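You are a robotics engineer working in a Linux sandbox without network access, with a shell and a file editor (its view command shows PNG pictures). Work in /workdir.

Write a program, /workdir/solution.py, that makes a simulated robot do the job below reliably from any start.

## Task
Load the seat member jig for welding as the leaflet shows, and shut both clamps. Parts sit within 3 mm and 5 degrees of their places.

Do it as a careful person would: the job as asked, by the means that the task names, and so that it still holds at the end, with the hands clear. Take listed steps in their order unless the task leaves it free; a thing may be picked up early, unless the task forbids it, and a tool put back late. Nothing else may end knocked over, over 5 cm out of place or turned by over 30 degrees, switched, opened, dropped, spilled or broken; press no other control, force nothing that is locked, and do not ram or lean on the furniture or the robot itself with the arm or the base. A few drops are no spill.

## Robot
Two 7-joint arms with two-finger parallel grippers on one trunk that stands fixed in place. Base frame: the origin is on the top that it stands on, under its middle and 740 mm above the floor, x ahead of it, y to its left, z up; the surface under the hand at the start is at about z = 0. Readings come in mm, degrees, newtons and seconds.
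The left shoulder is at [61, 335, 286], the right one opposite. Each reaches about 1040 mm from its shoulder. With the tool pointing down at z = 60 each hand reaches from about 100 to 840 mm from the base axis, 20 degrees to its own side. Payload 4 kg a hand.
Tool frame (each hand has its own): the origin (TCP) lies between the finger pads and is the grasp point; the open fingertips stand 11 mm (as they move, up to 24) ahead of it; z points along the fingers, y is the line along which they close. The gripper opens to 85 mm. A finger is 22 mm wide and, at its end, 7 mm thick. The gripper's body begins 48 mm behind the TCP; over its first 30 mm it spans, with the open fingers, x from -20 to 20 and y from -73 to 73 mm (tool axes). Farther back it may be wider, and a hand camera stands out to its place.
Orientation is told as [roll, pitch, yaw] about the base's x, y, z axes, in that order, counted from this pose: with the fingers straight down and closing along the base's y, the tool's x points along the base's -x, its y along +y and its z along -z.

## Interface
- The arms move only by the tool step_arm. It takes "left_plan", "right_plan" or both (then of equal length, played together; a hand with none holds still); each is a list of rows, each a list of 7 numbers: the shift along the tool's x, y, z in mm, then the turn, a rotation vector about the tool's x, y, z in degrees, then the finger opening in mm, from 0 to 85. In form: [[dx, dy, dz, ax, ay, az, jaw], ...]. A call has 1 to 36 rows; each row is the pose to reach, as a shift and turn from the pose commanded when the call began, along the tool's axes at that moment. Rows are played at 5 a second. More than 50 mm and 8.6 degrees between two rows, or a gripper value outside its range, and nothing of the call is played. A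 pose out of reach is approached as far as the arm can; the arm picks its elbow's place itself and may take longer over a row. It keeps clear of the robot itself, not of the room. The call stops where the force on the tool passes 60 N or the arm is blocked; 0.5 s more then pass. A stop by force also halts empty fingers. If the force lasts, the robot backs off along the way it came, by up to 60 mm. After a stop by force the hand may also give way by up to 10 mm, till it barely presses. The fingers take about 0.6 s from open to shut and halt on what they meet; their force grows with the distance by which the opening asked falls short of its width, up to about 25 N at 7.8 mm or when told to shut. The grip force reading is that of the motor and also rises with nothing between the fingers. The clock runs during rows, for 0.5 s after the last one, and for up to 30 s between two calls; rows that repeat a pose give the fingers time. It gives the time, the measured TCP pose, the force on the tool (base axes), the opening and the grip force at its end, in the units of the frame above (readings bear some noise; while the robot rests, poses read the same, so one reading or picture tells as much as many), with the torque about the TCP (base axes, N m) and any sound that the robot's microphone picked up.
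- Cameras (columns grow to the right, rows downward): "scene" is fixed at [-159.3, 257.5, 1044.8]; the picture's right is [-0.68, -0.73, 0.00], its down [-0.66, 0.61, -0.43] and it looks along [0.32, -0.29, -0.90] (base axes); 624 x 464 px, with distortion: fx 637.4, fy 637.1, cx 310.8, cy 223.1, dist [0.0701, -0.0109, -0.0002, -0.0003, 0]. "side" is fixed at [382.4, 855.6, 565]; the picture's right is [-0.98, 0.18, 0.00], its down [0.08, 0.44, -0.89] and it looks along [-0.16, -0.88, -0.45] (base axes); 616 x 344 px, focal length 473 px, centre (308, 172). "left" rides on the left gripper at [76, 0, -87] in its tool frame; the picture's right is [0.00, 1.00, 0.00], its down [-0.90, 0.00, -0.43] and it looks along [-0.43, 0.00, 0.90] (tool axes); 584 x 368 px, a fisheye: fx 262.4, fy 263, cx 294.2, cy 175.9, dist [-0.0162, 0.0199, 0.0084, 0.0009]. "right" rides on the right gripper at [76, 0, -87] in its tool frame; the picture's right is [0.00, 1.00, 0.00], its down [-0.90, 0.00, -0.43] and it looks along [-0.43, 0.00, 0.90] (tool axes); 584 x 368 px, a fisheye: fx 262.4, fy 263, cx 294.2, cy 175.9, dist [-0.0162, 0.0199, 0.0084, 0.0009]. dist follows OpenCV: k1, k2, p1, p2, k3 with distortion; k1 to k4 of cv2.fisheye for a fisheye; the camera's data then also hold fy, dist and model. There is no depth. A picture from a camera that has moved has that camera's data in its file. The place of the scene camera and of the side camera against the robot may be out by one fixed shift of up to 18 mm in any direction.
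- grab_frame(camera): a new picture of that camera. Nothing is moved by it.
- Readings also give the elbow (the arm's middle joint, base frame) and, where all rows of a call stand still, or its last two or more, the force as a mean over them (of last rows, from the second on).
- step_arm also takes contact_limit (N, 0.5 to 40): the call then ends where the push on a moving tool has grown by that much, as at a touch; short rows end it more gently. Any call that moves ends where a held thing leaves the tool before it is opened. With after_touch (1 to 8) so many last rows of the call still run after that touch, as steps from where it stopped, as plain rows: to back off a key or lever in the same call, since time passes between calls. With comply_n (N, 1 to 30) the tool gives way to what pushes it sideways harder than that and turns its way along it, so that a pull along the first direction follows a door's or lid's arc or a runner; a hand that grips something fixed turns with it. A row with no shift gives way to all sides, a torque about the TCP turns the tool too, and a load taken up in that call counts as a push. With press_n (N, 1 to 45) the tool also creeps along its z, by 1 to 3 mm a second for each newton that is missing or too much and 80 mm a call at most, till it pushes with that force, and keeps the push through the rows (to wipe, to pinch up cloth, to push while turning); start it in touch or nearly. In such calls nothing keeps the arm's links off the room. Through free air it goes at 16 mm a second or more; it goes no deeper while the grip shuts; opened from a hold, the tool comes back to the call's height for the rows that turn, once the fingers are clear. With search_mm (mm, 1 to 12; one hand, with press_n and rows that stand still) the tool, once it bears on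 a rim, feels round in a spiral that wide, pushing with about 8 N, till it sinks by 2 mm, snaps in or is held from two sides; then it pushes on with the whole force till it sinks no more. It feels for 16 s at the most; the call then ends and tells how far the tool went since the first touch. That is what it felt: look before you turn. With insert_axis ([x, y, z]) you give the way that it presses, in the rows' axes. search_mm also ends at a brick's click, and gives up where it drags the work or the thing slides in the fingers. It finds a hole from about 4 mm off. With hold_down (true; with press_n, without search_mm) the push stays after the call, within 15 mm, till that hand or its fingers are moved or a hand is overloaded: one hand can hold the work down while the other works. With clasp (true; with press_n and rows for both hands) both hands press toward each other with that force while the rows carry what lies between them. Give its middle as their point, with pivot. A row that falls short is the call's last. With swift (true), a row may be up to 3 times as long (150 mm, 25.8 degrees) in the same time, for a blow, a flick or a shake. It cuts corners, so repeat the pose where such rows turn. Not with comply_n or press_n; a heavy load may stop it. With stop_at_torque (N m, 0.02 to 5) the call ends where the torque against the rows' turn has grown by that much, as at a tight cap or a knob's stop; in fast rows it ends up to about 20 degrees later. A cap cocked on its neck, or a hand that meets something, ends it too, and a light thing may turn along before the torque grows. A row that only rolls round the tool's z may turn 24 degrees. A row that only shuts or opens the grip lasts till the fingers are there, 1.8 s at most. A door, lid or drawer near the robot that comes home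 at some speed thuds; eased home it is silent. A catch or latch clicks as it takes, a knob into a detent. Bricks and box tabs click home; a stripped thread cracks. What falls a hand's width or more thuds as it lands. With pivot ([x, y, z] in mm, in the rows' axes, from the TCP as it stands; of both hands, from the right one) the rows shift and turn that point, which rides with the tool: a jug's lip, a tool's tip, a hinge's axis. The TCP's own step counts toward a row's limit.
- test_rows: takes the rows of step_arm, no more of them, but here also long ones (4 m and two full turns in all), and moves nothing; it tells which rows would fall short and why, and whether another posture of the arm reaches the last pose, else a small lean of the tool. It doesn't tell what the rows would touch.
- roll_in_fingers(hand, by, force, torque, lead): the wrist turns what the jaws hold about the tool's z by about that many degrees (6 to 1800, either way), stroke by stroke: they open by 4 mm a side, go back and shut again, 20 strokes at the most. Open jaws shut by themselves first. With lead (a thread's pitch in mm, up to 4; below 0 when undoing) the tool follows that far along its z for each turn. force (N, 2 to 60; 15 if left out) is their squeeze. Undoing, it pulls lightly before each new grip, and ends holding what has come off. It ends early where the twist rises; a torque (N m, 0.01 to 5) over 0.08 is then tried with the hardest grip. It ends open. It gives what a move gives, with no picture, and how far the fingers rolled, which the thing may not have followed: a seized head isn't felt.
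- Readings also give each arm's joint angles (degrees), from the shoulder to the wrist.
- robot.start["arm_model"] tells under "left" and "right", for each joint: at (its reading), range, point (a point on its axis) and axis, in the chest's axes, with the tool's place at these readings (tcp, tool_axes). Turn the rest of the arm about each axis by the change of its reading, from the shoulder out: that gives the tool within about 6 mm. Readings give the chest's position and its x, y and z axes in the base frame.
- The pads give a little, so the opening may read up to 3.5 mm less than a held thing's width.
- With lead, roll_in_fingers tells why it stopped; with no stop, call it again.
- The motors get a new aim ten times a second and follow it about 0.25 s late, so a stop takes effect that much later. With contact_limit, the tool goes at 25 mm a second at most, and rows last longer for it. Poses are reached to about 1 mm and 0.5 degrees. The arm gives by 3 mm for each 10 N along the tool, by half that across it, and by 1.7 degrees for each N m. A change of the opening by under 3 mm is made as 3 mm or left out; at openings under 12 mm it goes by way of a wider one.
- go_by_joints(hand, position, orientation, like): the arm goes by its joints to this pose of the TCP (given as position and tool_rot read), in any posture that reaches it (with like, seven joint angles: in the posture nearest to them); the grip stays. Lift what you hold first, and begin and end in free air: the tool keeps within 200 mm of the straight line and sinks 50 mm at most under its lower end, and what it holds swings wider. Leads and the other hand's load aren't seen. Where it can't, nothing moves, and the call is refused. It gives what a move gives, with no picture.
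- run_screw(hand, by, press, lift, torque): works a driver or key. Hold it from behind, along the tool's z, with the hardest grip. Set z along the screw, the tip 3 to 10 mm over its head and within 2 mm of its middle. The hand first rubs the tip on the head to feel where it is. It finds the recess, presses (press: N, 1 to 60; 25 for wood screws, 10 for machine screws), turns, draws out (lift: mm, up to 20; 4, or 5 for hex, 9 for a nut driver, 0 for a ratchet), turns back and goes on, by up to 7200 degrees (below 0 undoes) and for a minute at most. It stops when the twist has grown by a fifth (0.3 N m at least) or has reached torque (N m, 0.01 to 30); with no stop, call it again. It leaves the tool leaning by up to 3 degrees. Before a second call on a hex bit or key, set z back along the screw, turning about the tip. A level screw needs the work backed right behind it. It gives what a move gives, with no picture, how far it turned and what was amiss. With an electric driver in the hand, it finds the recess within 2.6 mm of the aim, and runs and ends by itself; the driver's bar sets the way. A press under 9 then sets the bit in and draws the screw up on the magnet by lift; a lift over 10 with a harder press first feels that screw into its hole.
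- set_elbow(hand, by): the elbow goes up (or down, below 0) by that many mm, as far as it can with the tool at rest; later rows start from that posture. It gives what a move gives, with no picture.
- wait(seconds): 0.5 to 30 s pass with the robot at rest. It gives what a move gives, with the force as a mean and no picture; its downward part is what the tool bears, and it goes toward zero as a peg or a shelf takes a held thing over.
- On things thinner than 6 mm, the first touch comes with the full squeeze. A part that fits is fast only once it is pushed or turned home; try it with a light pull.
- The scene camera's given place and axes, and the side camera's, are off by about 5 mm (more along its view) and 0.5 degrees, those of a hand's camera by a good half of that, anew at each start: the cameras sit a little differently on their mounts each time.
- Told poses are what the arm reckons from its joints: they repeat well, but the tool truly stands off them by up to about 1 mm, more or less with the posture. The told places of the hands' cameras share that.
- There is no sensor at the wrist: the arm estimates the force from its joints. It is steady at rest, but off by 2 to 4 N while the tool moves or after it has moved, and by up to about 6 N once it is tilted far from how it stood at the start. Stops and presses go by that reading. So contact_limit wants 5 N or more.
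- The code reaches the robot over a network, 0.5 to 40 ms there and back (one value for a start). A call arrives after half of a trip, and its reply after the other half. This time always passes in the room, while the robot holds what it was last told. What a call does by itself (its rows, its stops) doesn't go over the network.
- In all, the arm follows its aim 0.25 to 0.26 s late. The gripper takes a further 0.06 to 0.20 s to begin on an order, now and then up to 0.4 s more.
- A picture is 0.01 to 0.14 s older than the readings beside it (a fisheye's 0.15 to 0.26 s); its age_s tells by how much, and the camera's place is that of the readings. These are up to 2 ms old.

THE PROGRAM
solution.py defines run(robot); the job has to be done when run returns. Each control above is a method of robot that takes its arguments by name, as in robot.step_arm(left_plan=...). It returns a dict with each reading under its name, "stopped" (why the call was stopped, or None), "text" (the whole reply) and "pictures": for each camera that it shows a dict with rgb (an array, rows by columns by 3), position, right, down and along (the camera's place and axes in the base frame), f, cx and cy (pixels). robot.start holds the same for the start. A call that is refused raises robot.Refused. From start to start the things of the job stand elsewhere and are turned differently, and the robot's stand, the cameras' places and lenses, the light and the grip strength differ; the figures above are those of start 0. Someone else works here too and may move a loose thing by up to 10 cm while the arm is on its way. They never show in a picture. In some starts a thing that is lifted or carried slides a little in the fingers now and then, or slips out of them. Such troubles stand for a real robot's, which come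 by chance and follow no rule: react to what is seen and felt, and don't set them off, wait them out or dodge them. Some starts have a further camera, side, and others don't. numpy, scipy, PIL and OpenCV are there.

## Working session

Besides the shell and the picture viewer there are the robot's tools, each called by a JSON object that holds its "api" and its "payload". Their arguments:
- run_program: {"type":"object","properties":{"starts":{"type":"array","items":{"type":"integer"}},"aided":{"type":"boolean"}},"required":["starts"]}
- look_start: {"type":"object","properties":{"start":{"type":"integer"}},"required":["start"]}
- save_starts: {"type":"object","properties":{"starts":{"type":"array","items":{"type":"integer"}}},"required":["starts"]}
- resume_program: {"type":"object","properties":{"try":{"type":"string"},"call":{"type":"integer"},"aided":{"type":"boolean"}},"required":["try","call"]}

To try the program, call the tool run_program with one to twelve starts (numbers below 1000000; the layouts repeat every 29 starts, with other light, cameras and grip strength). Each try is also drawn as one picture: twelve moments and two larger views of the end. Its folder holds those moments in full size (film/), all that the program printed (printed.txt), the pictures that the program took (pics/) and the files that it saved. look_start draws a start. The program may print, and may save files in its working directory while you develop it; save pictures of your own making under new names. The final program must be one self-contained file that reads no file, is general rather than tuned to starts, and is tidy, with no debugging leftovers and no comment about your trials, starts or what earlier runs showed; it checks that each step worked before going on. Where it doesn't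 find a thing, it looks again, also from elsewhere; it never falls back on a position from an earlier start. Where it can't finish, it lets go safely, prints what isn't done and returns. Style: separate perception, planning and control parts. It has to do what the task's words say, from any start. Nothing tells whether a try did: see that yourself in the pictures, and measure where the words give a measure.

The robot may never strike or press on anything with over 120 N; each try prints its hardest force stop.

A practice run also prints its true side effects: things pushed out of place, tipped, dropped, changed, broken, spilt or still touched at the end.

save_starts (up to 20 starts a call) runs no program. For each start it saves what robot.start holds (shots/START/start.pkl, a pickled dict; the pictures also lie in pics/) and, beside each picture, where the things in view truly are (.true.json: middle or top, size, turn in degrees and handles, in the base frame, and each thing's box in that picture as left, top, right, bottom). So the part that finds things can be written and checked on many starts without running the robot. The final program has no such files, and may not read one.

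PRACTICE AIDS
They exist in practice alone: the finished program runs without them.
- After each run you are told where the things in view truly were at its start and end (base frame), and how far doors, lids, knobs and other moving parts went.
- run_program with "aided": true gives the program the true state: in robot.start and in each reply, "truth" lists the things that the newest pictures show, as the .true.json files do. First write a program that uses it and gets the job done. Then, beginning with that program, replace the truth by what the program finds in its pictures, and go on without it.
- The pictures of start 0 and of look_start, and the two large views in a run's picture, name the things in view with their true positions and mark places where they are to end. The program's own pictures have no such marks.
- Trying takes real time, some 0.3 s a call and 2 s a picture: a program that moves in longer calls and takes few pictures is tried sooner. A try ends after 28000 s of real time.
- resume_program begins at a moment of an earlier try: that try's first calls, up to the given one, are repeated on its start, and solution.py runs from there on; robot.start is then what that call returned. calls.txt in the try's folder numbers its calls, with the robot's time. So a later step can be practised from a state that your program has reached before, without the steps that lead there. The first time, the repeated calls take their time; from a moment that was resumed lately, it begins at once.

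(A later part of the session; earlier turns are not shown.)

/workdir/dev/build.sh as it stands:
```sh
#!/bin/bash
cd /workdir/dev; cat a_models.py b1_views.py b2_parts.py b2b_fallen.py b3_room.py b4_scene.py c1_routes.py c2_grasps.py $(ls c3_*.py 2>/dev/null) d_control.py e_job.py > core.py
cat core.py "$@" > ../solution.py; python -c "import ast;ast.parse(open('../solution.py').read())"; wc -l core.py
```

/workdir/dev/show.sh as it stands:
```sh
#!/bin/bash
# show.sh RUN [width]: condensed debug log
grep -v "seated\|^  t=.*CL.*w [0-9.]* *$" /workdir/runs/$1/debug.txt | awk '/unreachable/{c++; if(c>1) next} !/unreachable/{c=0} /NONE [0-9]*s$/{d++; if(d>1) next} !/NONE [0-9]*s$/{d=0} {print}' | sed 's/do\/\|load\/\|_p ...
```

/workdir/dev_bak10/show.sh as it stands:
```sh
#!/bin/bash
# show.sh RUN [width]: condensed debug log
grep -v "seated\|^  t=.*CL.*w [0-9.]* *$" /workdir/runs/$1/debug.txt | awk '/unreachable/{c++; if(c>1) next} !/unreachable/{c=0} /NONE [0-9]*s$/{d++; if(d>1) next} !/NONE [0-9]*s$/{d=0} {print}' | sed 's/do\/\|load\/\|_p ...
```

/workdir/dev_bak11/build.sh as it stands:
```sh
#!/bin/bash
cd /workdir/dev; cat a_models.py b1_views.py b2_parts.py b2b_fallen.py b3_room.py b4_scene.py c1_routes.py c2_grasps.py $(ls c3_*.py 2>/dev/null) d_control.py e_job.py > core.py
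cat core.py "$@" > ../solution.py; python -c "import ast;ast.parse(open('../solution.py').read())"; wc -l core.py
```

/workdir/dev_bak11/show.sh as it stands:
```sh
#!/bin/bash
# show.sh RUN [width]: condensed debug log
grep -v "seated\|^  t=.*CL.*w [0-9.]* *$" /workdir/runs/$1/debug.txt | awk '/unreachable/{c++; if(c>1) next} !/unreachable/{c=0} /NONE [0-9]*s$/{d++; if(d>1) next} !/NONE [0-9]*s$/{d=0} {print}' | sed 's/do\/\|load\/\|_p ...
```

{"api": "run_program", "payload": {"starts": [311,312,313,314,315,316,317,318,319,320,321,322]}}

```text
start 311: the program ran to its end; ended at 510 s after 305 calls; force stops 0; side effects: none; picture: runs/031_start311/film.png
truly, at the start (base frame, mm): pressed channel middle [79.0, -223.0, 8.0], turned 179.0 degrees; dark angle bracket middle [72.0, 96.0, 21.0], turned 91.0 degrees; gold bridge bracket middle [143.0, -52.0, 13.0], turned 58.0 degrees; large weld nut middle [253.0, 139.0, 5.0], turned 43.0 degrees; large weld nut middle [180.0, 225.0, 5.0], turned -160.0 degrees; leaflet middle [479.0, -200.0, 133.0], turned -95.0 degrees; red hold-down clamp middle [285.0, 110.0, 74.0], turned to 95.0 degrees (shut 0.0, open 95.0); yellow hold-down clamp middle [285.0, -309.0, 75.0], turned to 95.0 degrees (shut 0.0, open 95.0); leaflet middle [464.0, 540.0, 133.0], turned -90.0 degrees; red scrap tray middle [205.0, 390.0, 14.0], turned -90.0 degrees
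truly, at the end (base frame, mm): pressed channel middle [285.0, -100.0, 44.0], turned -90.0 degrees; dark angle bracket middle [285.0, -2.0, 60.0], turned -89.0 degrees; gold bridge bracket middle [284.0, -172.0, 51.0], turned -90.0 degrees; large weld nut middle [285.0, -64.0, 43.0], turned 0.0 degrees; large weld nut middle [285.0, -102.0, 43.0], turned 180.0 degrees; yellow hold-down clamp middle [285.0, -260.0, 102.0], turned to -0.0 degrees (shut 0.0, open 95.0); leaflet middle [479.0, -200.0, 133.0], turned -95.0 degrees; red hold-down clamp middle [285.0, 61.0, 103.0], turned to -0.0 degrees (shut 0.0, open 95.0); white pin middle [91.0, 616.0, 35.0], turned -90.0 degrees; burnt pin middle [91.0, 568.0, 35.0], turned -90.0 degrees; leaflet middle [464.0, 540.0, 133.0], turned -90.0 degrees; copper crown middle [85.0, 440.0, 11.0], turned -90.0 degrees; red scrap tray middle [205.0, 390.0, 14.0], turned -90.0 degrees
truly, parts that move: red hold-down clamp turns from 0 (shut) to 95 (open) degrees: 95 at the start, -0 to 95 on the way, -0 at the end; yellow hold-down clamp turns from 0 (shut) to 95 (open) degrees: 95 at the start, -0 to 95 on the way, -0 at the end
The jig is loaded and both clamps are shut.

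start 312: the program ran to its end; ended at 445 s after 294 calls; force stops 0; side effects: none; picture: runs/031_start312/film.png
truly, at the start (base frame, mm): pressed channel middle [648.0, 317.0, 8.0], turned 117.0 degrees; dark angle bracket middle [526.0, 121.0, 21.0], turned -134.0 degrees; gold bridge bracket middle [672.0, 579.0, 13.0], turned 174.0 degrees; large weld nut middle [245.0, 59.0, 5.0], turned 72.0 degrees; large weld nut middle [480.0, 226.0, 5.0], turned -88.0 degrees; red hold-down clamp middle [287.0, 265.0, 74.0], turned to 95.0 degrees (shut 0.0, open 95.0); leaflet middle [300.0, 562.0, 133.0], turned 50.0 degrees; copper crown middle [194.0, -110.0, 11.0], turned 45.0 degrees; red scrap tray middle [145.0, 11.0, 14.0], turned 45.0 degrees; yellow hold-down clamp middle [583.0, 561.0, 75.0], turned to 95.0 degrees (shut 0.0, open 95.0); burnt pin middle [100.0, -196.0, 35.0], turned 45.0 degrees
truly, at the end (base frame, mm): pressed channel middle [435.0, 413.0, 44.0], turned 45.0 degrees; dark angle bracket middle [366.0, 344.0, 60.0], turned 45.0 degrees; gold bridge bracket middle [486.0, 464.0, 51.0], turned -135.0 degrees; large weld nut middle [437.0, 415.0, 43.0], turned 136.0 degrees; large weld nut middle [410.0, 388.0, 43.0], turned -45.0 degrees; yellow hold-down clamp middle [548.0, 526.0, 102.0], turned to 0.0 degrees (shut 0.0, open 95.0); leaflet middle [300.0, 562.0, 133.0], turned 50.0 degrees; red hold-down clamp middle [321.0, 300.0, 103.0], turned to 0.0 degrees (shut 0.0, open 95.0)
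truly, parts that move: red hold-down clamp turns from 0 (shut) to 95 (open) degrees: 95 at the start, 0 to 95 on the way, 0 at the end; yellow hold-down clamp turns from 0 (shut) to 95 (open) degrees: 95 at the start, -0 to 95 on the way, 0 at the end
the fingers didn't get hold of the channel
The jig is loaded and both clamps are shut.

start 313: the program ran to its end; ended at 636 s after 388 calls; force stops 0; side effects: none; picture: runs/031_start313/film.png
truly, at the start (base frame, mm): pressed channel middle [573.0, 288.0, 8.0], turned -103.0 degrees; dark angle bracket middle [283.0, 137.0, 21.0], turned -51.0 degrees; gold bridge bracket middle [742.0, 473.0, 13.0], turned -12.0 degrees; large weld nut middle [418.0, 210.0, 5.0], turned -98.0 degrees; large weld nut middle [365.0, 53.0, 5.0], turned -67.0 degrees; yellow hold-down clamp middle [583.0, 561.0, 75.0], turned to 95.0 degrees (shut 0.0, open 95.0); leaflet middle [373.0, 636.0, 133.0], turned 48.0 degrees; red hold-down clamp middle [287.0, 265.0, 74.0], turned to 95.0 degrees (shut 0.0, open 95.0); red scrap tray middle [145.0, 11.0, 14.0], turned 45.0 degrees; copper crown middle [194.0, -110.0, 11.0], turned 45.0 degrees; burnt pin middle [100.0, -196.0, 35.0], turned 45.0 degrees
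truly, at the end (base frame, mm): pressed channel middle [435.0, 414.0, 44.0], turned 45.0 degrees; dark angle bracket middle [366.0, 345.0, 60.0], turned 45.0 degrees; gold bridge bracket middle [485.0, 465.0, 51.0], turned 45.0 degrees; large weld nut middle [436.0, 415.0, 43.0], turned 44.0 degrees; large weld nut middle [410.0, 388.0, 43.0], turned -45.0 degrees; yellow hold-down clamp middle [548.0, 526.0, 102.0], turned to -0.0 degrees (shut 0.0, open 95.0); leaflet middle [373.0, 636.0, 133.0], turned 48.0 degrees; red hold-down clamp middle [321.0, 300.0, 103.0], turned to 0.0 degrees (shut 0.0, open 95.0)
truly, parts that move: yellow hold-down clamp turns from 0 (shut) to 95 (open) degrees: 95 at the start, -0 to 95 on the way, -0 at the end; red hold-down clamp turns from 0 (shut) to 95 (open) degrees: 95 at the start, -0 to 95 on the way, 0 at the end
lifting the weld nut was stopped
the left hand was stopped on its way: stopped in row 7 (left hand): the held thing left the tool; the commanded pose is now the measured one
the angle bracket is no longer where it was
the left hand was stopped on its way: stopped in row 5 (left hand): the held thing left the tool; the commanded pose is now the measured one
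The jig is loaded and both clamps are shut.

start 314: the program ran to its end; ended at 533 s after 310 calls; force stops 0; side effects: none; picture: runs/031_start314/film.png
truly, at the start (base frame, mm): pressed channel middle [158.0, -102.0, 8.0], turned -93.0 degrees; dark angle bracket middle [76.0, 99.0, 21.0], turned 158.0 degrees; gold bridge bracket middle [192.0, -393.0, 13.0], turned -114.0 degrees; large weld nut middle [336.0, 190.0, 5.0], turned -123.0 degrees; large weld nut middle [197.0, 264.0, 5.0], turned -104.0 degrees; leaflet middle [492.0, -81.0, 133.0], turned -95.0 degrees; yellow hold-down clamp middle [285.0, -309.0, 75.0], turned to 95.0 degrees (shut 0.0, open 95.0); red hold-down clamp middle [285.0, 110.0, 74.0], turned to 95.0 degrees (shut 0.0, open 95.0); leaflet middle [464.0, 540.0, 133.0], turned -90.0 degrees; finished hat section middle [850.0, 100.0, 62.0], turned -90.0 degrees; red scrap tray middle [205.0, 390.0, 14.0], turned -90.0 degrees
truly, at the end (base frame, mm): pressed channel middle [285.0, -100.0, 44.0], turned -90.0 degrees; dark angle bracket middle [285.0, -3.0, 60.0], turned -90.0 degrees; gold bridge bracket middle [285.0, -171.0, 51.0], turned -90.0 degrees; large weld nut middle [285.0, -102.0, 43.0], turned 0.0 degrees; large weld nut middle [285.0, -64.0, 43.0], turned 90.0 degrees; yellow hold-down clamp middle [285.0, -259.0, 102.0], turned to 0.0 degrees (shut 0.0, open 95.0); leaflet middle [492.0, -81.0, 133.0], turned -95.0 degrees; red hold-down clamp middle [285.0, 61.0, 103.0], turned to -0.0 degrees (shut 0.0, open 95.0); leaflet middle [464.0, 540.0, 133.0], turned -90.0 degrees; red scrap tray middle [205.0, 390.0, 14.0], turned -90.0 degrees
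truly, parts that move: yellow hold-down clamp turns from 0 (shut) to 95 (open) degrees: 95 at the start, -0 to 95 on the way, 0 at the end; red hold-down clamp turns from 0 (shut) to 95 (open) degrees: 95 at the start, -0 to 95 on the way, -0 at the end
lifting the channel was stopped
The jig is loaded and both clamps are shut.

start 315: the program ran to its end; ended at 474 s after 329 calls; force stops 0; side effects: none; picture: runs/031_start315/film.png
truly, at the start (base frame, mm): pressed channel middle [554.0, 205.0, 8.0], turned 87.0 degrees; dark angle bracket middle [309.0, 173.0, 21.0], turned 175.0 degrees; gold bridge bracket middle [662.0, 599.0, 13.0], turned 118.0 degrees; large weld nut middle [433.0, 88.0, 5.0], turned -9.0 degrees; large weld nut middle [191.0, 244.0, 5.0], turned -117.0 degrees; leaflet middle [332.0, 607.0, 133.0], turned 41.0 degrees; red hold-down clamp middle [287.0, 265.0, 74.0], turned to 95.0 degrees (shut 0.0, open 95.0); yellow hold-down clamp middle [583.0, 561.0, 75.0], turned to 95.0 degrees (shut 0.0, open 95.0); copper crown middle [194.0, -110.0, 11.0], turned 45.0 degrees; red scrap tray middle [145.0, 11.0, 14.0], turned 45.0 degrees; burnt pin middle [100.0, -196.0, 35.0], turned 45.0 degrees
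truly, at the end (base frame, mm): pressed channel middle [435.0, 413.0, 44.0], turned 45.0 degrees; dark angle bracket middle [366.0, 344.0, 60.0], turned 45.0 degrees; gold bridge bracket middle [486.0, 464.0, 51.0], turned 44.0 degrees; large weld nut middle [437.0, 415.0, 43.0], turned 45.0 degrees; large weld nut middle [410.0, 388.0, 43.0], turned -136.0 degrees; yellow hold-down clamp middle [548.0, 526.0, 102.0], turned to 0.3 degrees (shut 0.0, open 95.0); leaflet middle [332.0, 607.0, 133.0], turned 41.0 degrees; red hold-down clamp middle [321.0, 300.0, 103.0], turned to 0.2 degrees (shut 0.0, open 95.0)
truly, parts that move: red hold-down clamp turns from 0 (shut) to 95 (open) degrees: 95 at the start, 0.2 to 95 on the way, 0.2 at the end; yellow hold-down clamp turns from 0 (shut) to 95 (open) degrees: 95 at the start, 0.3 to 95 on the way, 0.3 at the end
the weld nut doesn't go down to its place
The jig is loaded and both clamps are shut.

start 316: the program ran to its end; ended at 414 s after 274 calls; force stops 0; side effects: none; picture: runs/031_start316/film.png
truly, at the start (base frame, mm): pressed channel middle [603.0, 388.0, 8.0], turned 59.0 degrees; dark angle bracket middle [330.0, 90.0, 21.0], turned 64.0 degrees; gold bridge bracket middle [712.0, 537.0, 13.0], turned -52.0 degrees; large weld nut middle [500.0, 139.0, 5.0], turned 147.0 degrees; large weld nut middle [472.0, 228.0, 5.0], turned 123.0 degrees; leaflet middle [319.0, 614.0, 133.0], turned 44.0 degrees; yellow hold-down clamp middle [583.0, 561.0, 75.0], turned to 95.0 degrees (shut 0.0, open 95.0); red hold-down clamp middle [287.0, 265.0, 74.0], turned to 95.0 degrees (shut 0.0, open 95.0); red scrap tray middle [145.0, 11.0, 14.0], turned 45.0 degrees;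 copper crown middle [194.0, -110.0, 11.0], turned 45.0 degrees
truly, at the end (base frame, mm): pressed channel middle [435.0, 413.0, 44.0], turned 45.0 degrees; dark angle bracket middle [366.0, 345.0, 60.0], turned 45.0 degrees; gold bridge bracket middle [486.0, 464.0, 51.0], turned -135.0 degrees; large weld nut middle [410.0, 388.0, 43.0], turned -135.0 degrees; large weld nut middle [437.0, 414.0, 43.0], turned 135.0 degrees; yellow hold-down clamp middle [548.0, 526.0, 102.0], turned to -0.0 degrees (shut 0.0, open 95.0); leaflet middle [319.0, 614.0, 133.0], turned 44.0 degrees; red hold-down clamp middle [321.0, 300.0, 103.0], turned to -0.0 degrees (shut 0.0, open 95.0)
truly, parts that move: yellow hold-down clamp turns from 0 (shut) to 95 (open) degrees: 95 at the start, -0 to 95 on the way, -0 at the end; red hold-down clamp turns from 0 (shut) to 95 (open) degrees: 95 at the start, 0 to 95 on the way, -0 at the end
lifting the channel was stopped
The jig is loaded and both clamps are shut.

start 317: the program ran to its end; ended at 352 s after 240 calls; force stops 0; side effects: none; picture: runs/031_start317/film.png
truly, at the start (base frame, mm): pressed channel middle [535.0, 200.0, 8.0], turned -172.0 degrees; dark angle bracket middle [687.0, 335.0, 21.0], turned 163.0 degrees; gold bridge bracket middle [700.0, 519.0, 13.0], turned 41.0 degrees; large weld nut middle [312.0, 130.0, 5.0], turned 157.0 degrees; large weld nut middle [277.0, 185.0, 5.0], turned 12.0 degrees; leaflet middle [349.0, 614.0, 133.0], turned 43.0 degrees; yellow hold-down clamp middle [583.0, 561.0, 75.0], turned to 95.0 degrees (shut 0.0, open 95.0); red hold-down clamp middle [287.0, 265.0, 74.0], turned to 95.0 degrees (shut 0.0, open 95.0); copper crown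 middle [194.0, -110.0, 11.0], turned 45.0 degrees; red scrap tray middle [145.0, 11.0, 14.0], turned 45.0 degrees; burnt pin middle [100.0, -196.0, 35.0], turned 45.0 degrees
truly, at the end (base frame, mm): pressed channel middle [435.0, 413.0, 44.0], turned 45.0 degrees; dark angle bracket middle [366.0, 344.0, 60.0], turned 45.0 degrees; gold bridge bracket middle [486.0, 464.0, 51.0], turned 45.0 degrees; large weld nut middle [410.0, 388.0, 43.0], turned -135.0 degrees; large weld nut middle [437.0, 415.0, 43.0], turned 45.0 degrees; yellow hold-down clamp middle [548.0, 526.0, 102.0], turned to -0.0 degrees (shut 0.0, open 95.0); leaflet middle [349.0, 614.0, 133.0], turned 43.0 degrees; red hold-down clamp middle [321.0, 300.0, 103.0], turned to 0.2 degrees (shut 0.0, open 95.0)
truly, parts that move: yellow hold-down clamp turns from 0 (shut) to 95 (open) degrees: 95 at the start, -0 to 95 on the way, -0 at the end; red hold-down clamp turns from 0 (shut) to 95 (open) degrees: 95 at the start, 0.2 to 95 on the way, 0.2 at the end
The jig is loaded and both clamps are shut.

start 318: the program ran to its end; ended at 509 s after 317 calls; force stops 0; side effects: none; picture: runs/031_start318/film.png
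truly, at the start (base frame, mm): pressed channel middle [158.0, 128.0, 8.0], turned -84.0 degrees; dark angle bracket middle [210.0, 360.0, 21.0], turned -154.0 degrees; gold bridge bracket middle [36.0, -151.0, 13.0], turned -92.0 degrees; large weld nut middle [305.0, 246.0, 5.0], turned 59.0 degrees; large weld nut middle [249.0, 243.0, 5.0], turned -171.0 degrees; leaflet middle [464.0, 640.0, 133.0], turned -90.0 degrees; leaflet middle [482.0, -44.0, 133.0], turned -93.0 degrees; red hold-down clamp middle [285.0, 210.0, 74.0], turned to 95.0 degrees (shut 0.0, open 95.0); yellow hold-down clamp middle [285.0, -209.0, 75.0], turned to 95.0 degrees (shut 0.0, open 95.0); red scrap tray middle [205.0, 490.0, 14.0], turned -90.0 degrees; burnt pin middle [91.0, 668.0, 35.0], turned -90.0 degrees; copper crown middle [85.0, 540.0, 11.0], turned -90.0 degrees
truly, at the end (base frame, mm): pressed channel middle [285.0, 0.0, 44.0], turned -90.0 degrees; dark angle bracket middle [285.0, 98.0, 60.0], turned -90.0 degrees; gold bridge bracket middle [285.0, -72.0, 51.0], turned -90.0 degrees; large weld nut middle [285.0, -2.0, 43.0], turned 90.0 degrees; large weld nut middle [285.0, 36.0, 43.0], turned -180.0 degrees; yellow hold-down clamp middle [285.0, -160.0, 102.0], turned to 0.2 degrees (shut 0.0, open 95.0); leaflet middle [482.0, -44.0, 133.0], turned -93.0 degrees; red hold-down clamp middle [285.0, 161.0, 103.0], turned to 0.2 degrees (shut 0.0, open 95.0)
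truly, parts that move: red hold-down clamp turns from 0 (shut) to 95 (open) degrees: 95 at the start, 0.2 to 95 on the way, 0.2 at the end; yellow hold-down clamp turns from 0 (shut) to 95 (open) degrees: 95 at the start, 0.2 to 95 on the way, 0.2 at the end
The jig is loaded and both clamps are shut.

start 319: the program ran to its end; ended at 606 s after 359 calls; force stops 0; side effects: none; picture: runs/031_start319/film.png
truly, at the start (base frame, mm): pressed channel middle [169.0, 20.0, 8.0], turned -89.0 degrees; dark angle bracket middle [269.0, 265.0, 21.0], turned -87.0 degrees; gold bridge bracket middle [76.0, -158.0, 13.0], turned -73.0 degrees; large weld nut middle [293.0, 199.0, 5.0], turned 75.0 degrees; large weld nut middle [133.0, 249.0, 5.0], turned 32.0 degrees; leaflet middle [495.0, 5.0, 133.0], turned -91.0 degrees; leaflet middle [464.0, 590.0, 133.0], turned -90.0 degrees; red hold-down clamp middle [285.0, 160.0, 74.0], turned to 95.0 degrees (shut 0.0, open 95.0); yellow hold-down clamp middle [285.0, -259.0, 75.0], turned to 95.0 degrees (shut 0.0, open 95.0); red scrap tray middle [205.0, 440.0, 14.0], turned -90.0 degrees
truly, at the end (base frame, mm): pressed channel middle [285.0, -50.0, 44.0], turned -90.0 degrees; dark angle bracket middle [285.0, 47.0, 60.0], turned -90.0 degrees; gold bridge bracket middle [285.0, -123.0, 51.0], turned -90.0 degrees; large weld nut middle [285.0, -53.0, 43.0], turned 90.0 degrees; large weld nut middle [285.0, -14.0, 43.0], turned 0.0 degrees; yellow hold-down clamp middle [285.0, -210.0, 102.0], turned to 0.2 degrees (shut 0.0, open 95.0); leaflet middle [495.0, 5.0, 133.0], turned -91.0 degrees; red hold-down clamp middle [285.0, 111.0, 103.0], turned to -0.0 degrees (shut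 0.0, open 95.0)
truly, parts that move: red hold-down clamp turns from 0 (shut) to 95 (open) degrees: 95 at the start, -0 to 95 on the way, -0 at the end; yellow hold-down clamp turns from 0 (shut) to 95 (open) degrees: 95 at the start, 0.2 to 95 on the way, 0.2 at the end
the fingers didn't get hold of the weld nut
The jig is loaded and both clamps are shut.

start 320: the program ran to its end; ended at 363 s after 247 calls; force stops 0; side effects: none; picture: runs/031_start320/film.png
truly, at the start (base frame, mm): pressed channel middle [490.0, 244.0, 8.0], turned 60.0 degrees; dark angle bracket middle [270.0, 93.0, 21.0], turned 174.0 degrees; gold bridge bracket middle [697.0, 468.0, 13.0], turned 46.0 degrees; large weld nut middle [415.0, 9.0, 5.0], turned 65.0 degrees; large weld nut middle [320.0, 181.0, 5.0], turned -169.0 degrees; leaflet middle [348.0, 621.0, 133.0], turned 47.0 degrees; yellow hold-down clamp middle [583.0, 561.0, 75.0], turned to 95.0 degrees (shut 0.0, open 95.0); red hold-down clamp middle [287.0, 265.0, 74.0], turned to 95.0 degrees (shut 0.0, open 95.0); copper crown middle [194.0, -110.0, 11.0], turned 45.0 degrees; red scrap tray middle [145.0, 11.0, 14.0], turned 45.0 degrees
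truly, at the end (base frame, mm): pressed channel middle [435.0, 413.0, 44.0], turned 45.0 degrees; dark angle bracket middle [366.0, 344.0, 60.0], turned 45.0 degrees; gold bridge bracket middle [486.0, 464.0, 51.0], turned 45.0 degrees; large weld nut middle [410.0, 388.0, 43.0], turned 135.0 degrees; large weld nut middle [437.0, 415.0, 43.0], turned -134.0 degrees; yellow hold-down clamp middle [548.0, 526.0, 102.0], turned to 0.2 degrees (shut 0.0, open 95.0); leaflet middle [348.0, 621.0, 133.0], turned 47.0 degrees; red hold-down clamp middle [321.0, 300.0, 103.0], turned to 0.2 degrees (shut 0.0, open 95.0)
truly, parts that move: yellow hold-down clamp turns from 0 (shut) to 95 (open) degrees: 95 at the start, 0.2 to 95 on the way, 0.2 at the end; red hold-down clamp turns from 0 (shut) to 95 (open) degrees: 95 at the start, 0.2 to 95 on the way, 0.2 at the end
The jig is loaded and both clamps are shut.

start 321: the program ran to its end; ended at 576 s after 390 calls; force stops 0; side effects: none; picture: runs/031_start321/film.png
truly, at the start (base frame, mm): pressed channel middle [572.0, 322.0, 8.0], turned 63.0 degrees; dark angle bracket middle [290.0, 172.0, 21.0], turned 141.0 degrees; gold bridge bracket middle [671.0, 604.0, 13.0], turned -159.0 degrees; large weld nut middle [424.0, 210.0, 5.0], turned -6.0 degrees; large weld nut middle [393.0, 161.0, 5.0], turned -34.0 degrees; leaflet middle [320.0, 582.0, 133.0], turned 49.0 degrees; yellow hold-down clamp middle [583.0, 561.0, 75.0], turned to 95.0 degrees (shut 0.0, open 95.0); red hold-down clamp middle [287.0, 265.0, 74.0], turned to 95.0 degrees (shut 0.0, open 95.0); red scrap tray middle [145.0, 11.0, 14.0], turned 45.0 degrees; copper crown middle [194.0, -110.0, 11.0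], turned 45.0 degrees
truly, at the end (base frame, mm): pressed channel middle [435.0, 414.0, 44.0], turned 45.0 degrees; dark angle bracket middle [366.0, 344.0, 60.0], turned 45.0 degrees; gold bridge bracket middle [486.0, 464.0, 51.0], turned -135.0 degrees; large weld nut middle [437.0, 415.0, 43.0], turned 45.0 degrees; large weld nut middle [410.0, 388.0, 43.0], turned -45.0 degrees; yellow hold-down clamp middle [548.0, 526.0, 102.0], turned to -0.0 degrees (shut 0.0, open 95.0); leaflet middle [320.0, 582.0, 133.0], turned 49.0 degrees; red hold-down clamp middle [321.0, 300.0, 103.0], turned to 0.0 degrees (shut 0.0, open 95.0)
truly, parts that move: yellow hold-down clamp turns from 0 (shut) to 95 (open) degrees: 95 at the start, -0 to 95 on the way, -0 at the end; red hold-down clamp turns from 0 (shut) to 95 (open) degrees: 95 at the start, -0 to 95 on the way, 0 at the end
the weld nut doesn't go down to its place
the weld nut doesn't go down to its place
The jig is loaded and both clamps are shut.

start 322: the program ran to its end; ended at 735 s after 475 calls; force stops 0; side effects: none; picture: runs/031_start322/film.png
truly, at the start (base frame, mm): pressed channel middle [562.0, 280.0, 8.0], turned 34.0 degrees; dark angle bracket middle [402.0, 167.0, 21.0], turned 19.0 degrees; gold bridge bracket middle [728.0, 538.0, 13.0], turned -68.0 degrees; large weld nut middle [276.0, 84.0, 5.0], turned -119.0 degrees; large weld nut middle [223.0, 273.0, 5.0], turned -45.0 degrees; leaflet middle [350.0, 602.0, 133.0], turned 40.0 degrees; red hold-down clamp middle [287.0, 265.0, 74.0], turned to 95.0 degrees (shut 0.0, open 95.0); yellow hold-down clamp middle [583.0, 561.0, 75.0], turned to 95.0 degrees (shut 0.0, open 95.0); red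 scrap tray middle [145.0, 11.0, 14.0], turned 45.0 degrees; copper crown middle [194.0, -110.0, 11.0], turned 45.0 degrees
truly, at the end (base frame, mm): pressed channel middle [435.0, 414.0, 44.0], turned 45.0 degrees; dark angle bracket middle [366.0, 345.0, 60.0], turned 45.0 degrees; gold bridge bracket middle [486.0, 464.0, 51.0], turned -135.0 degrees; large weld nut middle [437.0, 415.0, 43.0], turned -45.0 degrees; large weld nut middle [410.0, 388.0, 43.0], turned 44.0 degrees; yellow hold-down clamp middle [548.0, 526.0, 102.0], turned to 0.2 degrees (shut 0.0, open 95.0); leaflet middle [350.0, 602.0, 133.0], turned 40.0 degrees; red hold-down clamp middle [321.0, 300.0, 103.0], turned to -0.0 degrees (shut 0.0, open 95.0)
truly, parts that move: red hold-down clamp turns from 0 (shut) to 95 (open) degrees: 95 at the start, -0 to 95 on the way, -0 at the end; yellow hold-down clamp turns from 0 (shut) to 95 (open) degrees: 95 at the start, 0.2 to 95 on the way, 0.2 at the end
the right hand was stopped on its way: stopped in row 5 (right hand): the held thing left the tool; the commanded pose is now the measured one
lifting the weld nut was stopped
the weld nut doesn't go down to its place
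The jig is loaded and both clamps are shut.
```

```bash
cd /workdir; ls runs/031_start315 runs/031_start315/pics | head -20; cat runs/031_start315/printed.txt; sed -n 1,3p runs/031_start315/calls.txt | cut -c1-250; wc -l runs/031_start315/calls.txt
```

```text
runs/031_start315:
calls.txt
film
film.png
pics
printed.txt
solution.py

runs/031_start315/pics:
000_left.json
000_left.png
000_right.json
000_right.png
000_scene.json
000_scene.png
000_side.json
000_side.png
001_scene.json
001_scene.png
002_left.json
the weld nut doesn't go down to its place
The jig is loaded and both clamps are shut.
1 0.0 s grab_frame
2 0.1 s grab_frame
3 0.1 s grab_frame
329 runs/031_start315/calls.txt
```

```bash
cd /workdir; dev/build.sh z_debug.py
```

```text
2531 core.py
```

{"api": "run_program", "payload": {"starts": [315,321,322], "aided": true}}

```text
start 315: the program ran to its end; ended at 524 s after 353 calls; force stops 0; side effects: none; picture: runs/032_start315/film.png
truly, at the start (base frame, mm): pressed channel middle [554.0, 205.0, 8.0], turned 87.0 degrees; dark angle bracket middle [309.0, 173.0, 21.0], turned 175.0 degrees; gold bridge bracket middle [662.0, 599.0, 13.0], turned 118.0 degrees; large weld nut middle [433.0, 88.0, 5.0], turned -9.0 degrees; large weld nut middle [191.0, 244.0, 5.0], turned -117.0 degrees; leaflet middle [332.0, 607.0, 133.0], turned 41.0 degrees; red hold-down clamp middle [287.0, 265.0, 74.0], turned to 95.0 degrees (shut 0.0, open 95.0); yellow hold-down clamp middle [583.0, 561.0, 75.0], turned to 95.0 degrees (shut 0.0, open 95.0); copper crown middle [194.0, -110.0, 11.0], turned 45.0 degrees; red scrap tray middle [145.0, 11.0, 14.0], turned 45.0 degrees; burnt pin middle [100.0, -196.0, 35.0], turned 45.0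 degrees
truly, at the end (base frame, mm): pressed channel middle [435.0, 413.0, 44.0], turned 45.0 degrees; dark angle bracket middle [365.0, 344.0, 60.0], turned 44.0 degrees; gold bridge bracket middle [486.0, 464.0, 51.0], turned 44.0 degrees; large weld nut middle [436.0, 415.0, 43.0], turned 44.0 degrees; large weld nut middle [409.0, 388.0, 43.0], turned -135.0 degrees; yellow hold-down clamp middle [548.0, 526.0, 102.0], turned to 0.1 degrees (shut 0.0, open 95.0); leaflet middle [332.0, 607.0, 133.0], turned 41.0 degrees; red hold-down clamp middle [321.0, 300.0, 103.0], turned to 0.1 degrees (shut 0.0, open 95.0)
truly, parts that move: red hold-down clamp turns from 0 (shut) to 95 (open) degrees: 95 at the start, 0.1 to 95 on the way, 0.1 at the end; yellow hold-down clamp turns from 0 (shut) to 95 (open) degrees: 95 at the start, 0.1 to 95 on the way, 0.1 at the end
the weld nut doesn't go down to its place
The jig is loaded and both clamps are shut.
cpu 62 longest 14

start 321: the program ran to its end; ended at 414 s after 267 calls; force stops 0; side effects: none; picture: runs/032_start321/film.png
truly, at the start (base frame, mm): pressed channel middle [572.0, 322.0, 8.0], turned 63.0 degrees; dark angle bracket middle [290.0, 172.0, 21.0], turned 141.0 degrees; gold bridge bracket middle [671.0, 604.0, 13.0], turned -159.0 degrees; large weld nut middle [424.0, 210.0, 5.0], turned -6.0 degrees; large weld nut middle [393.0, 161.0, 5.0], turned -34.0 degrees; leaflet middle [320.0, 582.0, 133.0], turned 49.0 degrees; yellow hold-down clamp middle [583.0, 561.0, 75.0], turned to 95.0 degrees (shut 0.0, open 95.0); red hold-down clamp middle [287.0, 265.0, 74.0], turned to 95.0 degrees (shut 0.0, open 95.0); red scrap tray middle [145.0, 11.0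, 14.0], turned 45.0 degrees; copper crown middle [194.0, -110.0, 11.0], turned 45.0 degrees
truly, at the end (base frame, mm): pressed channel middle [435.0, 414.0, 44.0], turned 45.0 degrees; dark angle bracket middle [366.0, 344.0, 60.0], turned 45.0 degrees; gold bridge bracket middle [486.0, 465.0, 51.0], turned -135.0 degrees; large weld nut middle [410.0, 388.0, 43.0], turned 45.0 degrees; large weld nut middle [437.0, 415.0, 43.0], turned 45.0 degrees; yellow hold-down clamp middle [548.0, 526.0, 102.0], turned to 0.2 degrees (shut 0.0, open 95.0); leaflet middle [320.0, 582.0, 133.0], turned 49.0 degrees; red hold-down clamp middle [321.0, 300.0, 103.0], turned to 0.2 degrees (shut 0.0, open 95.0)
truly, parts that move: yellow hold-down clamp turns from 0 (shut) to 95 (open) degrees: 95 at the start, 0.2 to 95 on the way, 0.2 at the end; red hold-down clamp turns from 0 (shut) to 95 (open) degrees: 95 at the start, 0.2 to 95 on the way, 0.2 at the end
the weld nut is no longer where it was
The jig is loaded and both clamps are shut.
cpu 53 longest 13

start 322: the program ran to its end; ended at 573 s after 369 calls; force stops 0; side effects: none; picture: runs/032_start322/film.png
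truly, at the start (base frame, mm): pressed channel middle [562.0, 280.0, 8.0], turned 34.0 degrees; dark angle bracket middle [402.0, 167.0, 21.0], turned 19.0 degrees; gold bridge bracket middle [728.0, 538.0, 13.0], turned -68.0 degrees; large weld nut middle [276.0, 84.0, 5.0], turned -119.0 degrees; large weld nut middle [223.0, 273.0, 5.0], turned -45.0 degrees; leaflet middle [350.0, 602.0, 133.0], turned 40.0 degrees; red hold-down clamp middle [287.0, 265.0, 74.0], turned to 95.0 degrees (shut 0.0, open 95.0); yellow hold-down clamp middle [583.0, 561.0, 75.0], turned to 95.0 degrees (shut 0.0, open 95.0); red scrap tray middle [145.0, 11.0, 14.0], turned 45.0 degrees; copper crown middle [194.0, -110.0, 11.0], turned 45.0 degrees
truly, at the end (base frame, mm): pressed channel middle [435.0, 414.0, 44.0], turned 45.0 degrees; dark angle bracket middle [366.0, 345.0, 60.0], turned 45.0 degrees; gold bridge bracket middle [486.0, 464.0, 51.0], turned -135.0 degrees; large weld nut middle [410.0, 388.0, 43.0], turned -136.0 degrees; large weld nut middle [436.0, 415.0, 43.0], turned -45.0 degrees; yellow hold-down clamp middle [548.0, 526.0, 102.0], turned to 0.0 degrees (shut 0.0, open 95.0); leaflet middle [350.0, 602.0, 133.0], turned 40.0 degrees; red hold-down clamp middle [321.0, 300.0, 103.0], turned to 0.0 degrees (shut 0.0, open 95.0)
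truly, parts that move: red hold-down clamp turns from 0 (shut) to 95 (open) degrees: 95 at the start, -0 to 95 on the way, 0 at the end; yellow hold-down clamp turns from 0 (shut) to 95 (open) degrees: 95 at the start, -0 to 95 on the way, 0 at the end
the right hand was stopped on its way: stopped in row 7 (right hand): the held thing left the tool
the left hand was stopped on its way: stopped in row 4 (left hand): the held thing left the tool
the left hand was stopped on its way: stopped in row 11 (left hand): the held thing left the tool
The jig is loaded and both clamps are shut.
cpu 86 longest 15
```

```bash
cd /workdir; dev/show.sh 032_start315 190 | grep -v "SHORT shut\|click\|lever\|untangled" | sed -n 6,40p; cat dev/crop.py | head -30
```

```text
 #15 held channel change [ 0.3 0.2 -0.4 0. -0.3 -0. ] support 0.83 true-est [ 0.7 0.2 -0.3] tilt 0
 approach weld nut entry 19 goal tilt 0 4 left axis 1 skew 0 gap 41.0 [ -0. 0. -96.] [ -0. -0. -45.] 1s
 #17 confirm weld nut [ 1.2 -0.3 -0. -0. 0. -3.1] 0.83
 #18 gripped weld nut [ 0.2 -0. -0. 0. -0. -0. ] true-est [0.6 0.2 0.6] tilt 0 support 0.77
 #19 held weld nut change [-0.3 0. -0.3 0. 0.6 -0. ] support 0.77 true-est [-0.5 0.6 -0.5] tilt 1
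 #20 held weld nut change [-4.5 -0. 12.5 0. 16.1 -0. ] support 0.74 true-est [ 0.4 0. 11.2] tilt 0
 #21 held weld nut change [ 4.6 -0. -6.6 0. -16. 0. ] support 0.62 true-est [-2.7 2.6 4.4] tilt 1
 #22 held weld nut change [ 0.1 -0. 0. -0. -0.2 -0. ] support 0.7 true-est [-2.6 2.7 4.1] tilt 1
 #23 held weld nut change [-0. -0. -0.1 -0. 0.2 0. ] support 0.73 true-est [-2.1 3.2 3.5] tilt 1
 #24 held weld nut change [ 0.1 -0. -0. 0. -0.3 0. ] support 0.8 true-est [-2.3 2.8 4.2] tilt 1
the weld nut doesn't go down to its place
 #25 held weld nut change [ 0. 0. 0.1 0. 0.1 -0. ] support 0.75 true-est [-2.2 2.6 4.4] tilt 1
 #26 held weld nut change [ 0.1 0. 0.3 0. -0.3 -0. ] support 0.79 true-est [-1.7 3.3 4.5] tilt 1
 #[27, 28] finds [('weld ', 0, [-40.0, -137.0, 4.0], 0.73)] true {((-291.0, 52.0, 5.0), 0), ((-39.0, -137.0, 5.0), 0)}
 #[29, 30, 31] confirm_find ('weld ', 0, [-39.0, -137.0, 5.0], 0.72)
 approach weld nut entry 19 goal tilt 0 4 left axis 0 skew 0 gap 41.0 [ -0. -24. 152.] [ 0. -24. 135.] 2s
 #32 confirm weld nut [ 1.4 0.2 -0. -0. -0. 1.8] 0.83
 #33 gripped weld nut [ 0. 0.4 0.1 0. -0. 0. ] true-est [ 1.1 -0. 0.4] tilt 0 support 0.82
 #34 held weld nut change [ 0.1 0. 0. 0. -0.3 -0. ] support 0.78 true-est [1.1 0.1 0.1] tilt 0
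 #35 held weld nut change [-0. -0. 11. 0. 16.1 -0. ] support 0.82 true-est [-0.1 1.4 10.4] tilt 0
 #36 held weld nut change [-3.9 0.1 2.9 -0.1 16.5 0.1] support 0.58 true-est [-4.3 5.5 11. ] tilt 1
 #37 held weld nut change [-3.2 0. -2.1 -0. 0.3 0. ] support 0.88 true-est [1.1 0.3 9.1] tilt 32
 approach weld nut entry 19 goal tilt 0 1 left axis 0 skew 0 gap 31.0 [ -0. -0. -55.] [ -0. -0. -45.] 0s
 approach weld nut entry 19 goal tilt 0 4 left axis 1 skew 0 gap 41.0 [ 0. -0. 119.] [ 0. 0. 135.] 1s
 #43 confirm weld nut [-0.5 0.2 -0. 0. 0. -0.5] 0.84
 #44 gripped weld nut [-0.3 -0.1 0. -0. 0. -0. ] true-est [-0.3 -0.3 -0.5] tilt 0 support 0.79
 #45 held weld nut change [ 0.1 0. -0.5 -0. -0.4 0. ] support 0.65 true-est [-0.4 -0.4 -1. ] tilt 0
 #46 held weld nut change [ 0.1 0. -0.3 -0. -0.3 0. ] support 0.89 true-est [-0. -0.6 -1.7] tilt 0
 approach angle entry 24 goal tilt 0 1 left axis 0 skew 0 gap 24.7 [ 0. 0. 85.] [ -0. -0. -45.] 4s
 #48 confirm angle [-0.5 -1.9 -0. -0. -0. 0.5] 0.83
 #49 gripped angle [ 0.3 -0.8 -0. -0. -0. 0.2] true-est [ 0.2 -0.4 0.2] tilt 0 support 0.78
 #50 held angle change [-0.2 -0.1 -0.6 0.1 0.4 -0.3] support 0.81 true-est [0.5 0.4 0.1] tilt 0
 #51 held angle change [ 0.1 0.2 -0. -0.2 -0.5 0. ] support 0.81 true-est [-0.1 0.6 -0.1] tilt 0
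 approach bridge entry 20 goal tilt 0 2 left axis 0 skew 0 gap 70.0 [ 0. -0. -152.] [ 0. 0. 135.] 1s
 #53 confirm bridge [ 0.5 0.4 -0. 0. -0. -0.3] 0.83
import sys;sys.path.insert(0,'/workdir/dev')
from lg import *
# usage: crop.py ZOOM HALF RUN:n,n,n ...
z=float(sys.argv[1]);h=int(sys.argv[2]);ims=[]
for a in sys.argv[3:]:
    run,ns=a.split(':');L=getlog(run)
    for n in map(int,ns.split(',')):
        l=L[n];v=mkview(l);th=[]
        if 'seen' in l: th.append((KIND[l['kind']].shape,l['seen']))
        if 'held1' in l: th.append((KIND[l['kind']].shape,l['tool']@l['held1']))
        c=transform(th[0][1],th[0][0].middle) if th else transform(l['tool'],(0,0,30))
        ims.append(draw(v,th,z,(c,h,h),text=f"{run[-3:]} #{n}"))
cv2.imwrite('/workdir/pics/a.png',tile(ims,max(1,int(1700/(2*h)))))
```

```bash
cd /workdir; python dev/crop.py 5 200 032_start315:19,20,21,22,34,35,36,37
```

```text
(no output)
```

View /workdir/pics/a.png

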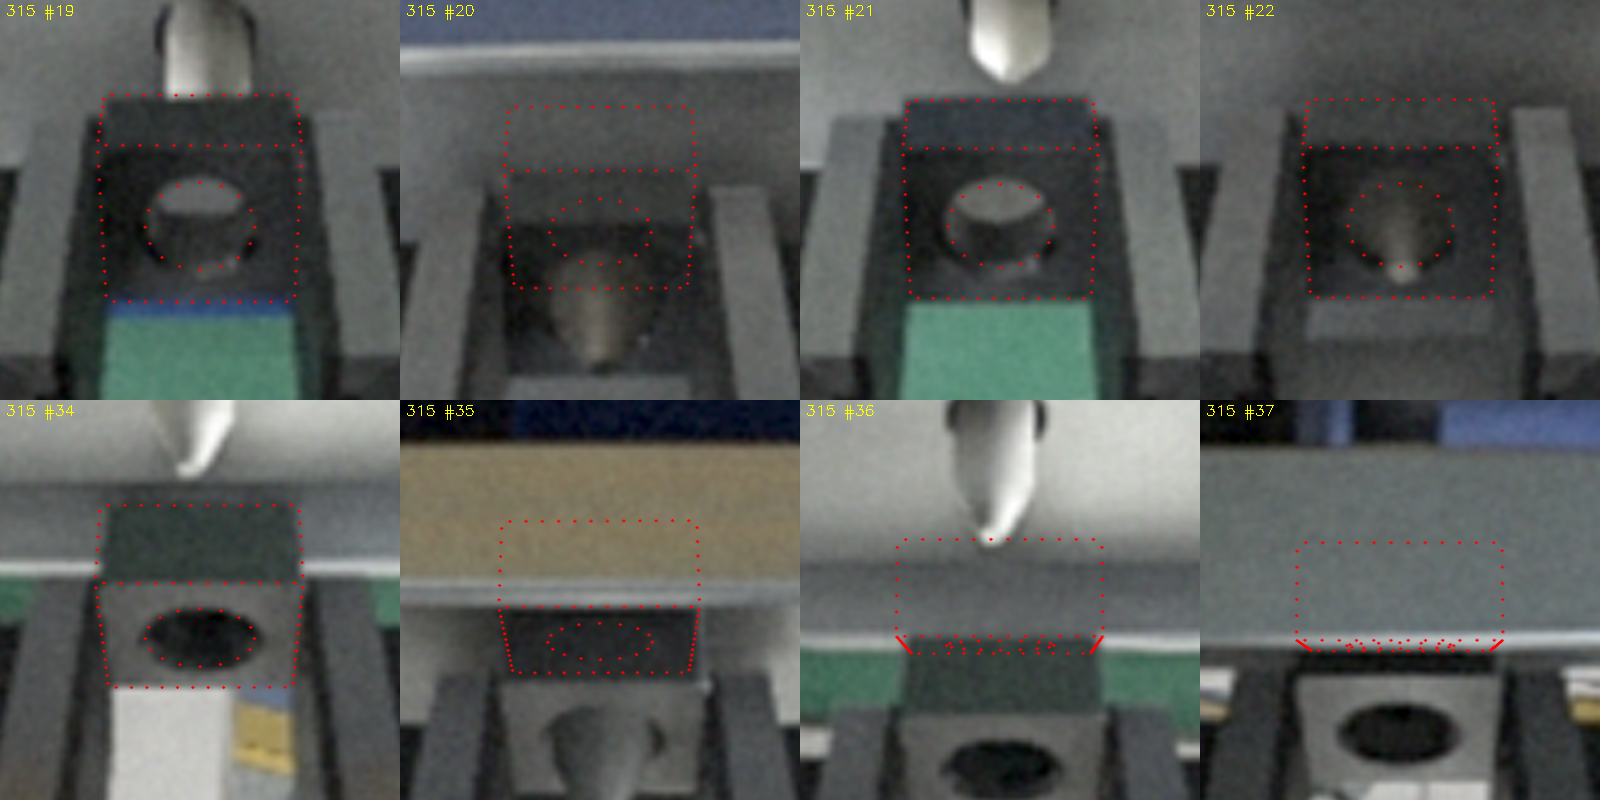

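```bash
cd /workdir; cat dev/lg.py; ls runs | tr '\n' ' '; du -sh runs
```

```text
import sys,time;sys.path.insert(0,'/workdir/dev')
from util import *
import subprocess
subprocess.run('cd /workdir/dev; cat a_models.py b1_views.py b2_parts.py b2b_fallen.py b3_room.py b4_scene.py c1_routes.py c2_grasps.py $(ls c3_*.py 2>/dev/null) d_control.py e_job.py > core.py',shell=True)
exec(open('/workdir/dev/core.py').read())
np.set_printoptions(precision=2,suppress=True,linewidth=200)
KIND={k.name:k for k in KINDS}
def getlog(run):
    L=pickle.load(open(run if run.endswith('.pkl') else f'/workdir/runs/{run}/log.pkl','rb'))
    for l in L: l['pic']['rgb']=cv2.imdecode(l['pic']['rgb'],1)
    return L
def mkview(l,mounts=None): return View(l['cam'],l['pic'],l['mounts'] if mounts is None else mounts,l['tool'],l['width'] or 85)
def draw(v,things,z=2,crop=None,text=''):
    im=cv2.resize(gam(v.rgb.astype(np.uint8)[:,:,::-1],.75),None,fx=z,fy=z,interpolation=cv2.INTER_CUBIC)
    for (shape,f),c in zip(things,[(0,0,255),(255,0,255),(0,255,255),(255,255,0)]*3):
        P=transform(f,shape.points[shape.outline(transform(inverse(f),v.eye))])
        for p in v.project(P): cv2.circle(im,tuple(((p+.5)*z*8-4).astype(int)),7,c,-1,cv2.LINE_AA,3)
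    if crop is not None:
        c,hw,hh=crop;u=((v.project(c)+.5)*z).astype(int);pad=2000
        im=np.pad(im,((hh,hh),(hw,hw),(0,0)))[np.clip(u[1],0,im.shape[0]):,np.clip(u[0],0,im.shape[1]):][:2*hh,:2*hw].copy()
    cv2.putText(im,text,(5,15),0,.5,(0,255,255));return im
def things_of(l):
    T=l['truth'] or [];return T['things'] if isinstance(T,dict) else T
if __name__=='__main__':
    L=getlog(sys.argv[1]);ims=[];z=float(sys.argv[2])
    for n in map(int,sys.argv[3:]):
        l=L[n];v=mkview(l);th=[]
        if 'seen' in l: th.append((KIND[l['kind']].shape,l['seen']))
        if 'held1' in l: th.append((KIND[l['kind']].shape,l['tool']@l['held1']))
        ims.append(draw(v,th,z,text=f"#{n} {l['tag']}"))
    cv2.imwrite('/workdir/pics/a.png',tile(ims,max(1,int(1800/584/z))))
def rebuild(L,n,s):
    l=L[n];sc=Scene();sc.jig=l['jig'];sc.clamps=l['clamps']
    rooms=[x['room'] for x in L[:n+1] if x.get('room') is not None]
    if rooms: sc.room.heights=rooms[-1].astype(float)
    else:
        for x in L[:n]:
            if 'survey' in x['tag'] or 'find_jig' in x['tag']: sc.room.carve(mkview(x,l['mounts']))
        for shape, frame in [(JIG, sc.jig), (Shape(TRUNK_FOOT), np.eye(4))] + sc.on_jig(): sc.room.hand_over(shape, frame, 15)
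        for x in L[:n+1]:
            for k,f in x['loose'] or []: sc.room.hand_over(KIND[k].shape,f,15)
    sc.loose=[Sighting(KIND[k],f,1) for k,f in l['loose']];sc.seated={st:Sighting(st.kind,l['seated'][st.name],1) for st in SEATS if st.name in l['seated']}
    st=start(s%29);return sc,{h:Reach(st,h) for h in HANDS}
004_start0 005_start1 006_start1 007_start0 007_start1 008_start12 008_start13 008_start2 008_start21 008_start25 008_start28 008_start3 008_start4 009_start1 010_start1 011_start13 011_start2 012_start3 012_start5 012_start6 012_start7 012_start8 012_start9 013_start1 013_start10 013_start11 013_start12 013_start14 013_start15 013_start16 013_start17 013_start18 013_start2 013_start4 013_start7 014_start0 014_start19 014_start2 014_start20 014_start21 014_start22 014_start23 014_start24 014_start25 014_start26 014_start27 014_start28 015_start30 015_start33 015_start34 015_start37 015_start38 015_start39 015_start41 015_start44 015_start45 015_start47 015_start48 015_start52 016_start30 017_start0 017_start10 017_start20 017_start21 017_start28 017_start33 018_start0 019_start0 020_start0 020_start101 020_start102 020_start103 020_start104 020_start105 020_start106 020_start107 020_start108 020_start109 021_start101 021_start102 021_start103 021_start107 021_start108 021_start109 021_start110 021_start111 022_start200 022_start201 022_start202 022_start203 022_start204 022_start205 022_start206 022_start207 022_start208 022_start209 022_start210 022_start211 023_start111 024_start111 025_start111 026_start101 026_start102 026_start103 026_start104 026_start105 026_start106 026_start107 026_start108 026_start109 026_start110 026_start111 026_start112 027_start103 027_start105 027_start107 027_start108 027_start111 027_start112 028_start112 029_start120 029_start121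 029_start124 029_start125 030_start299 030_start300 030_start301 030_start302 030_start303 030_start304 030_start305 030_start306 030_start307 030_start308 030_start309 030_start310 031_start311 031_start312 031_start313 031_start314 031_start315 031_start316 031_start317 031_start318 031_start319 031_start320 031_start321 031_start322 032_start315 032_start321 032_start322 3.5G	runs
```

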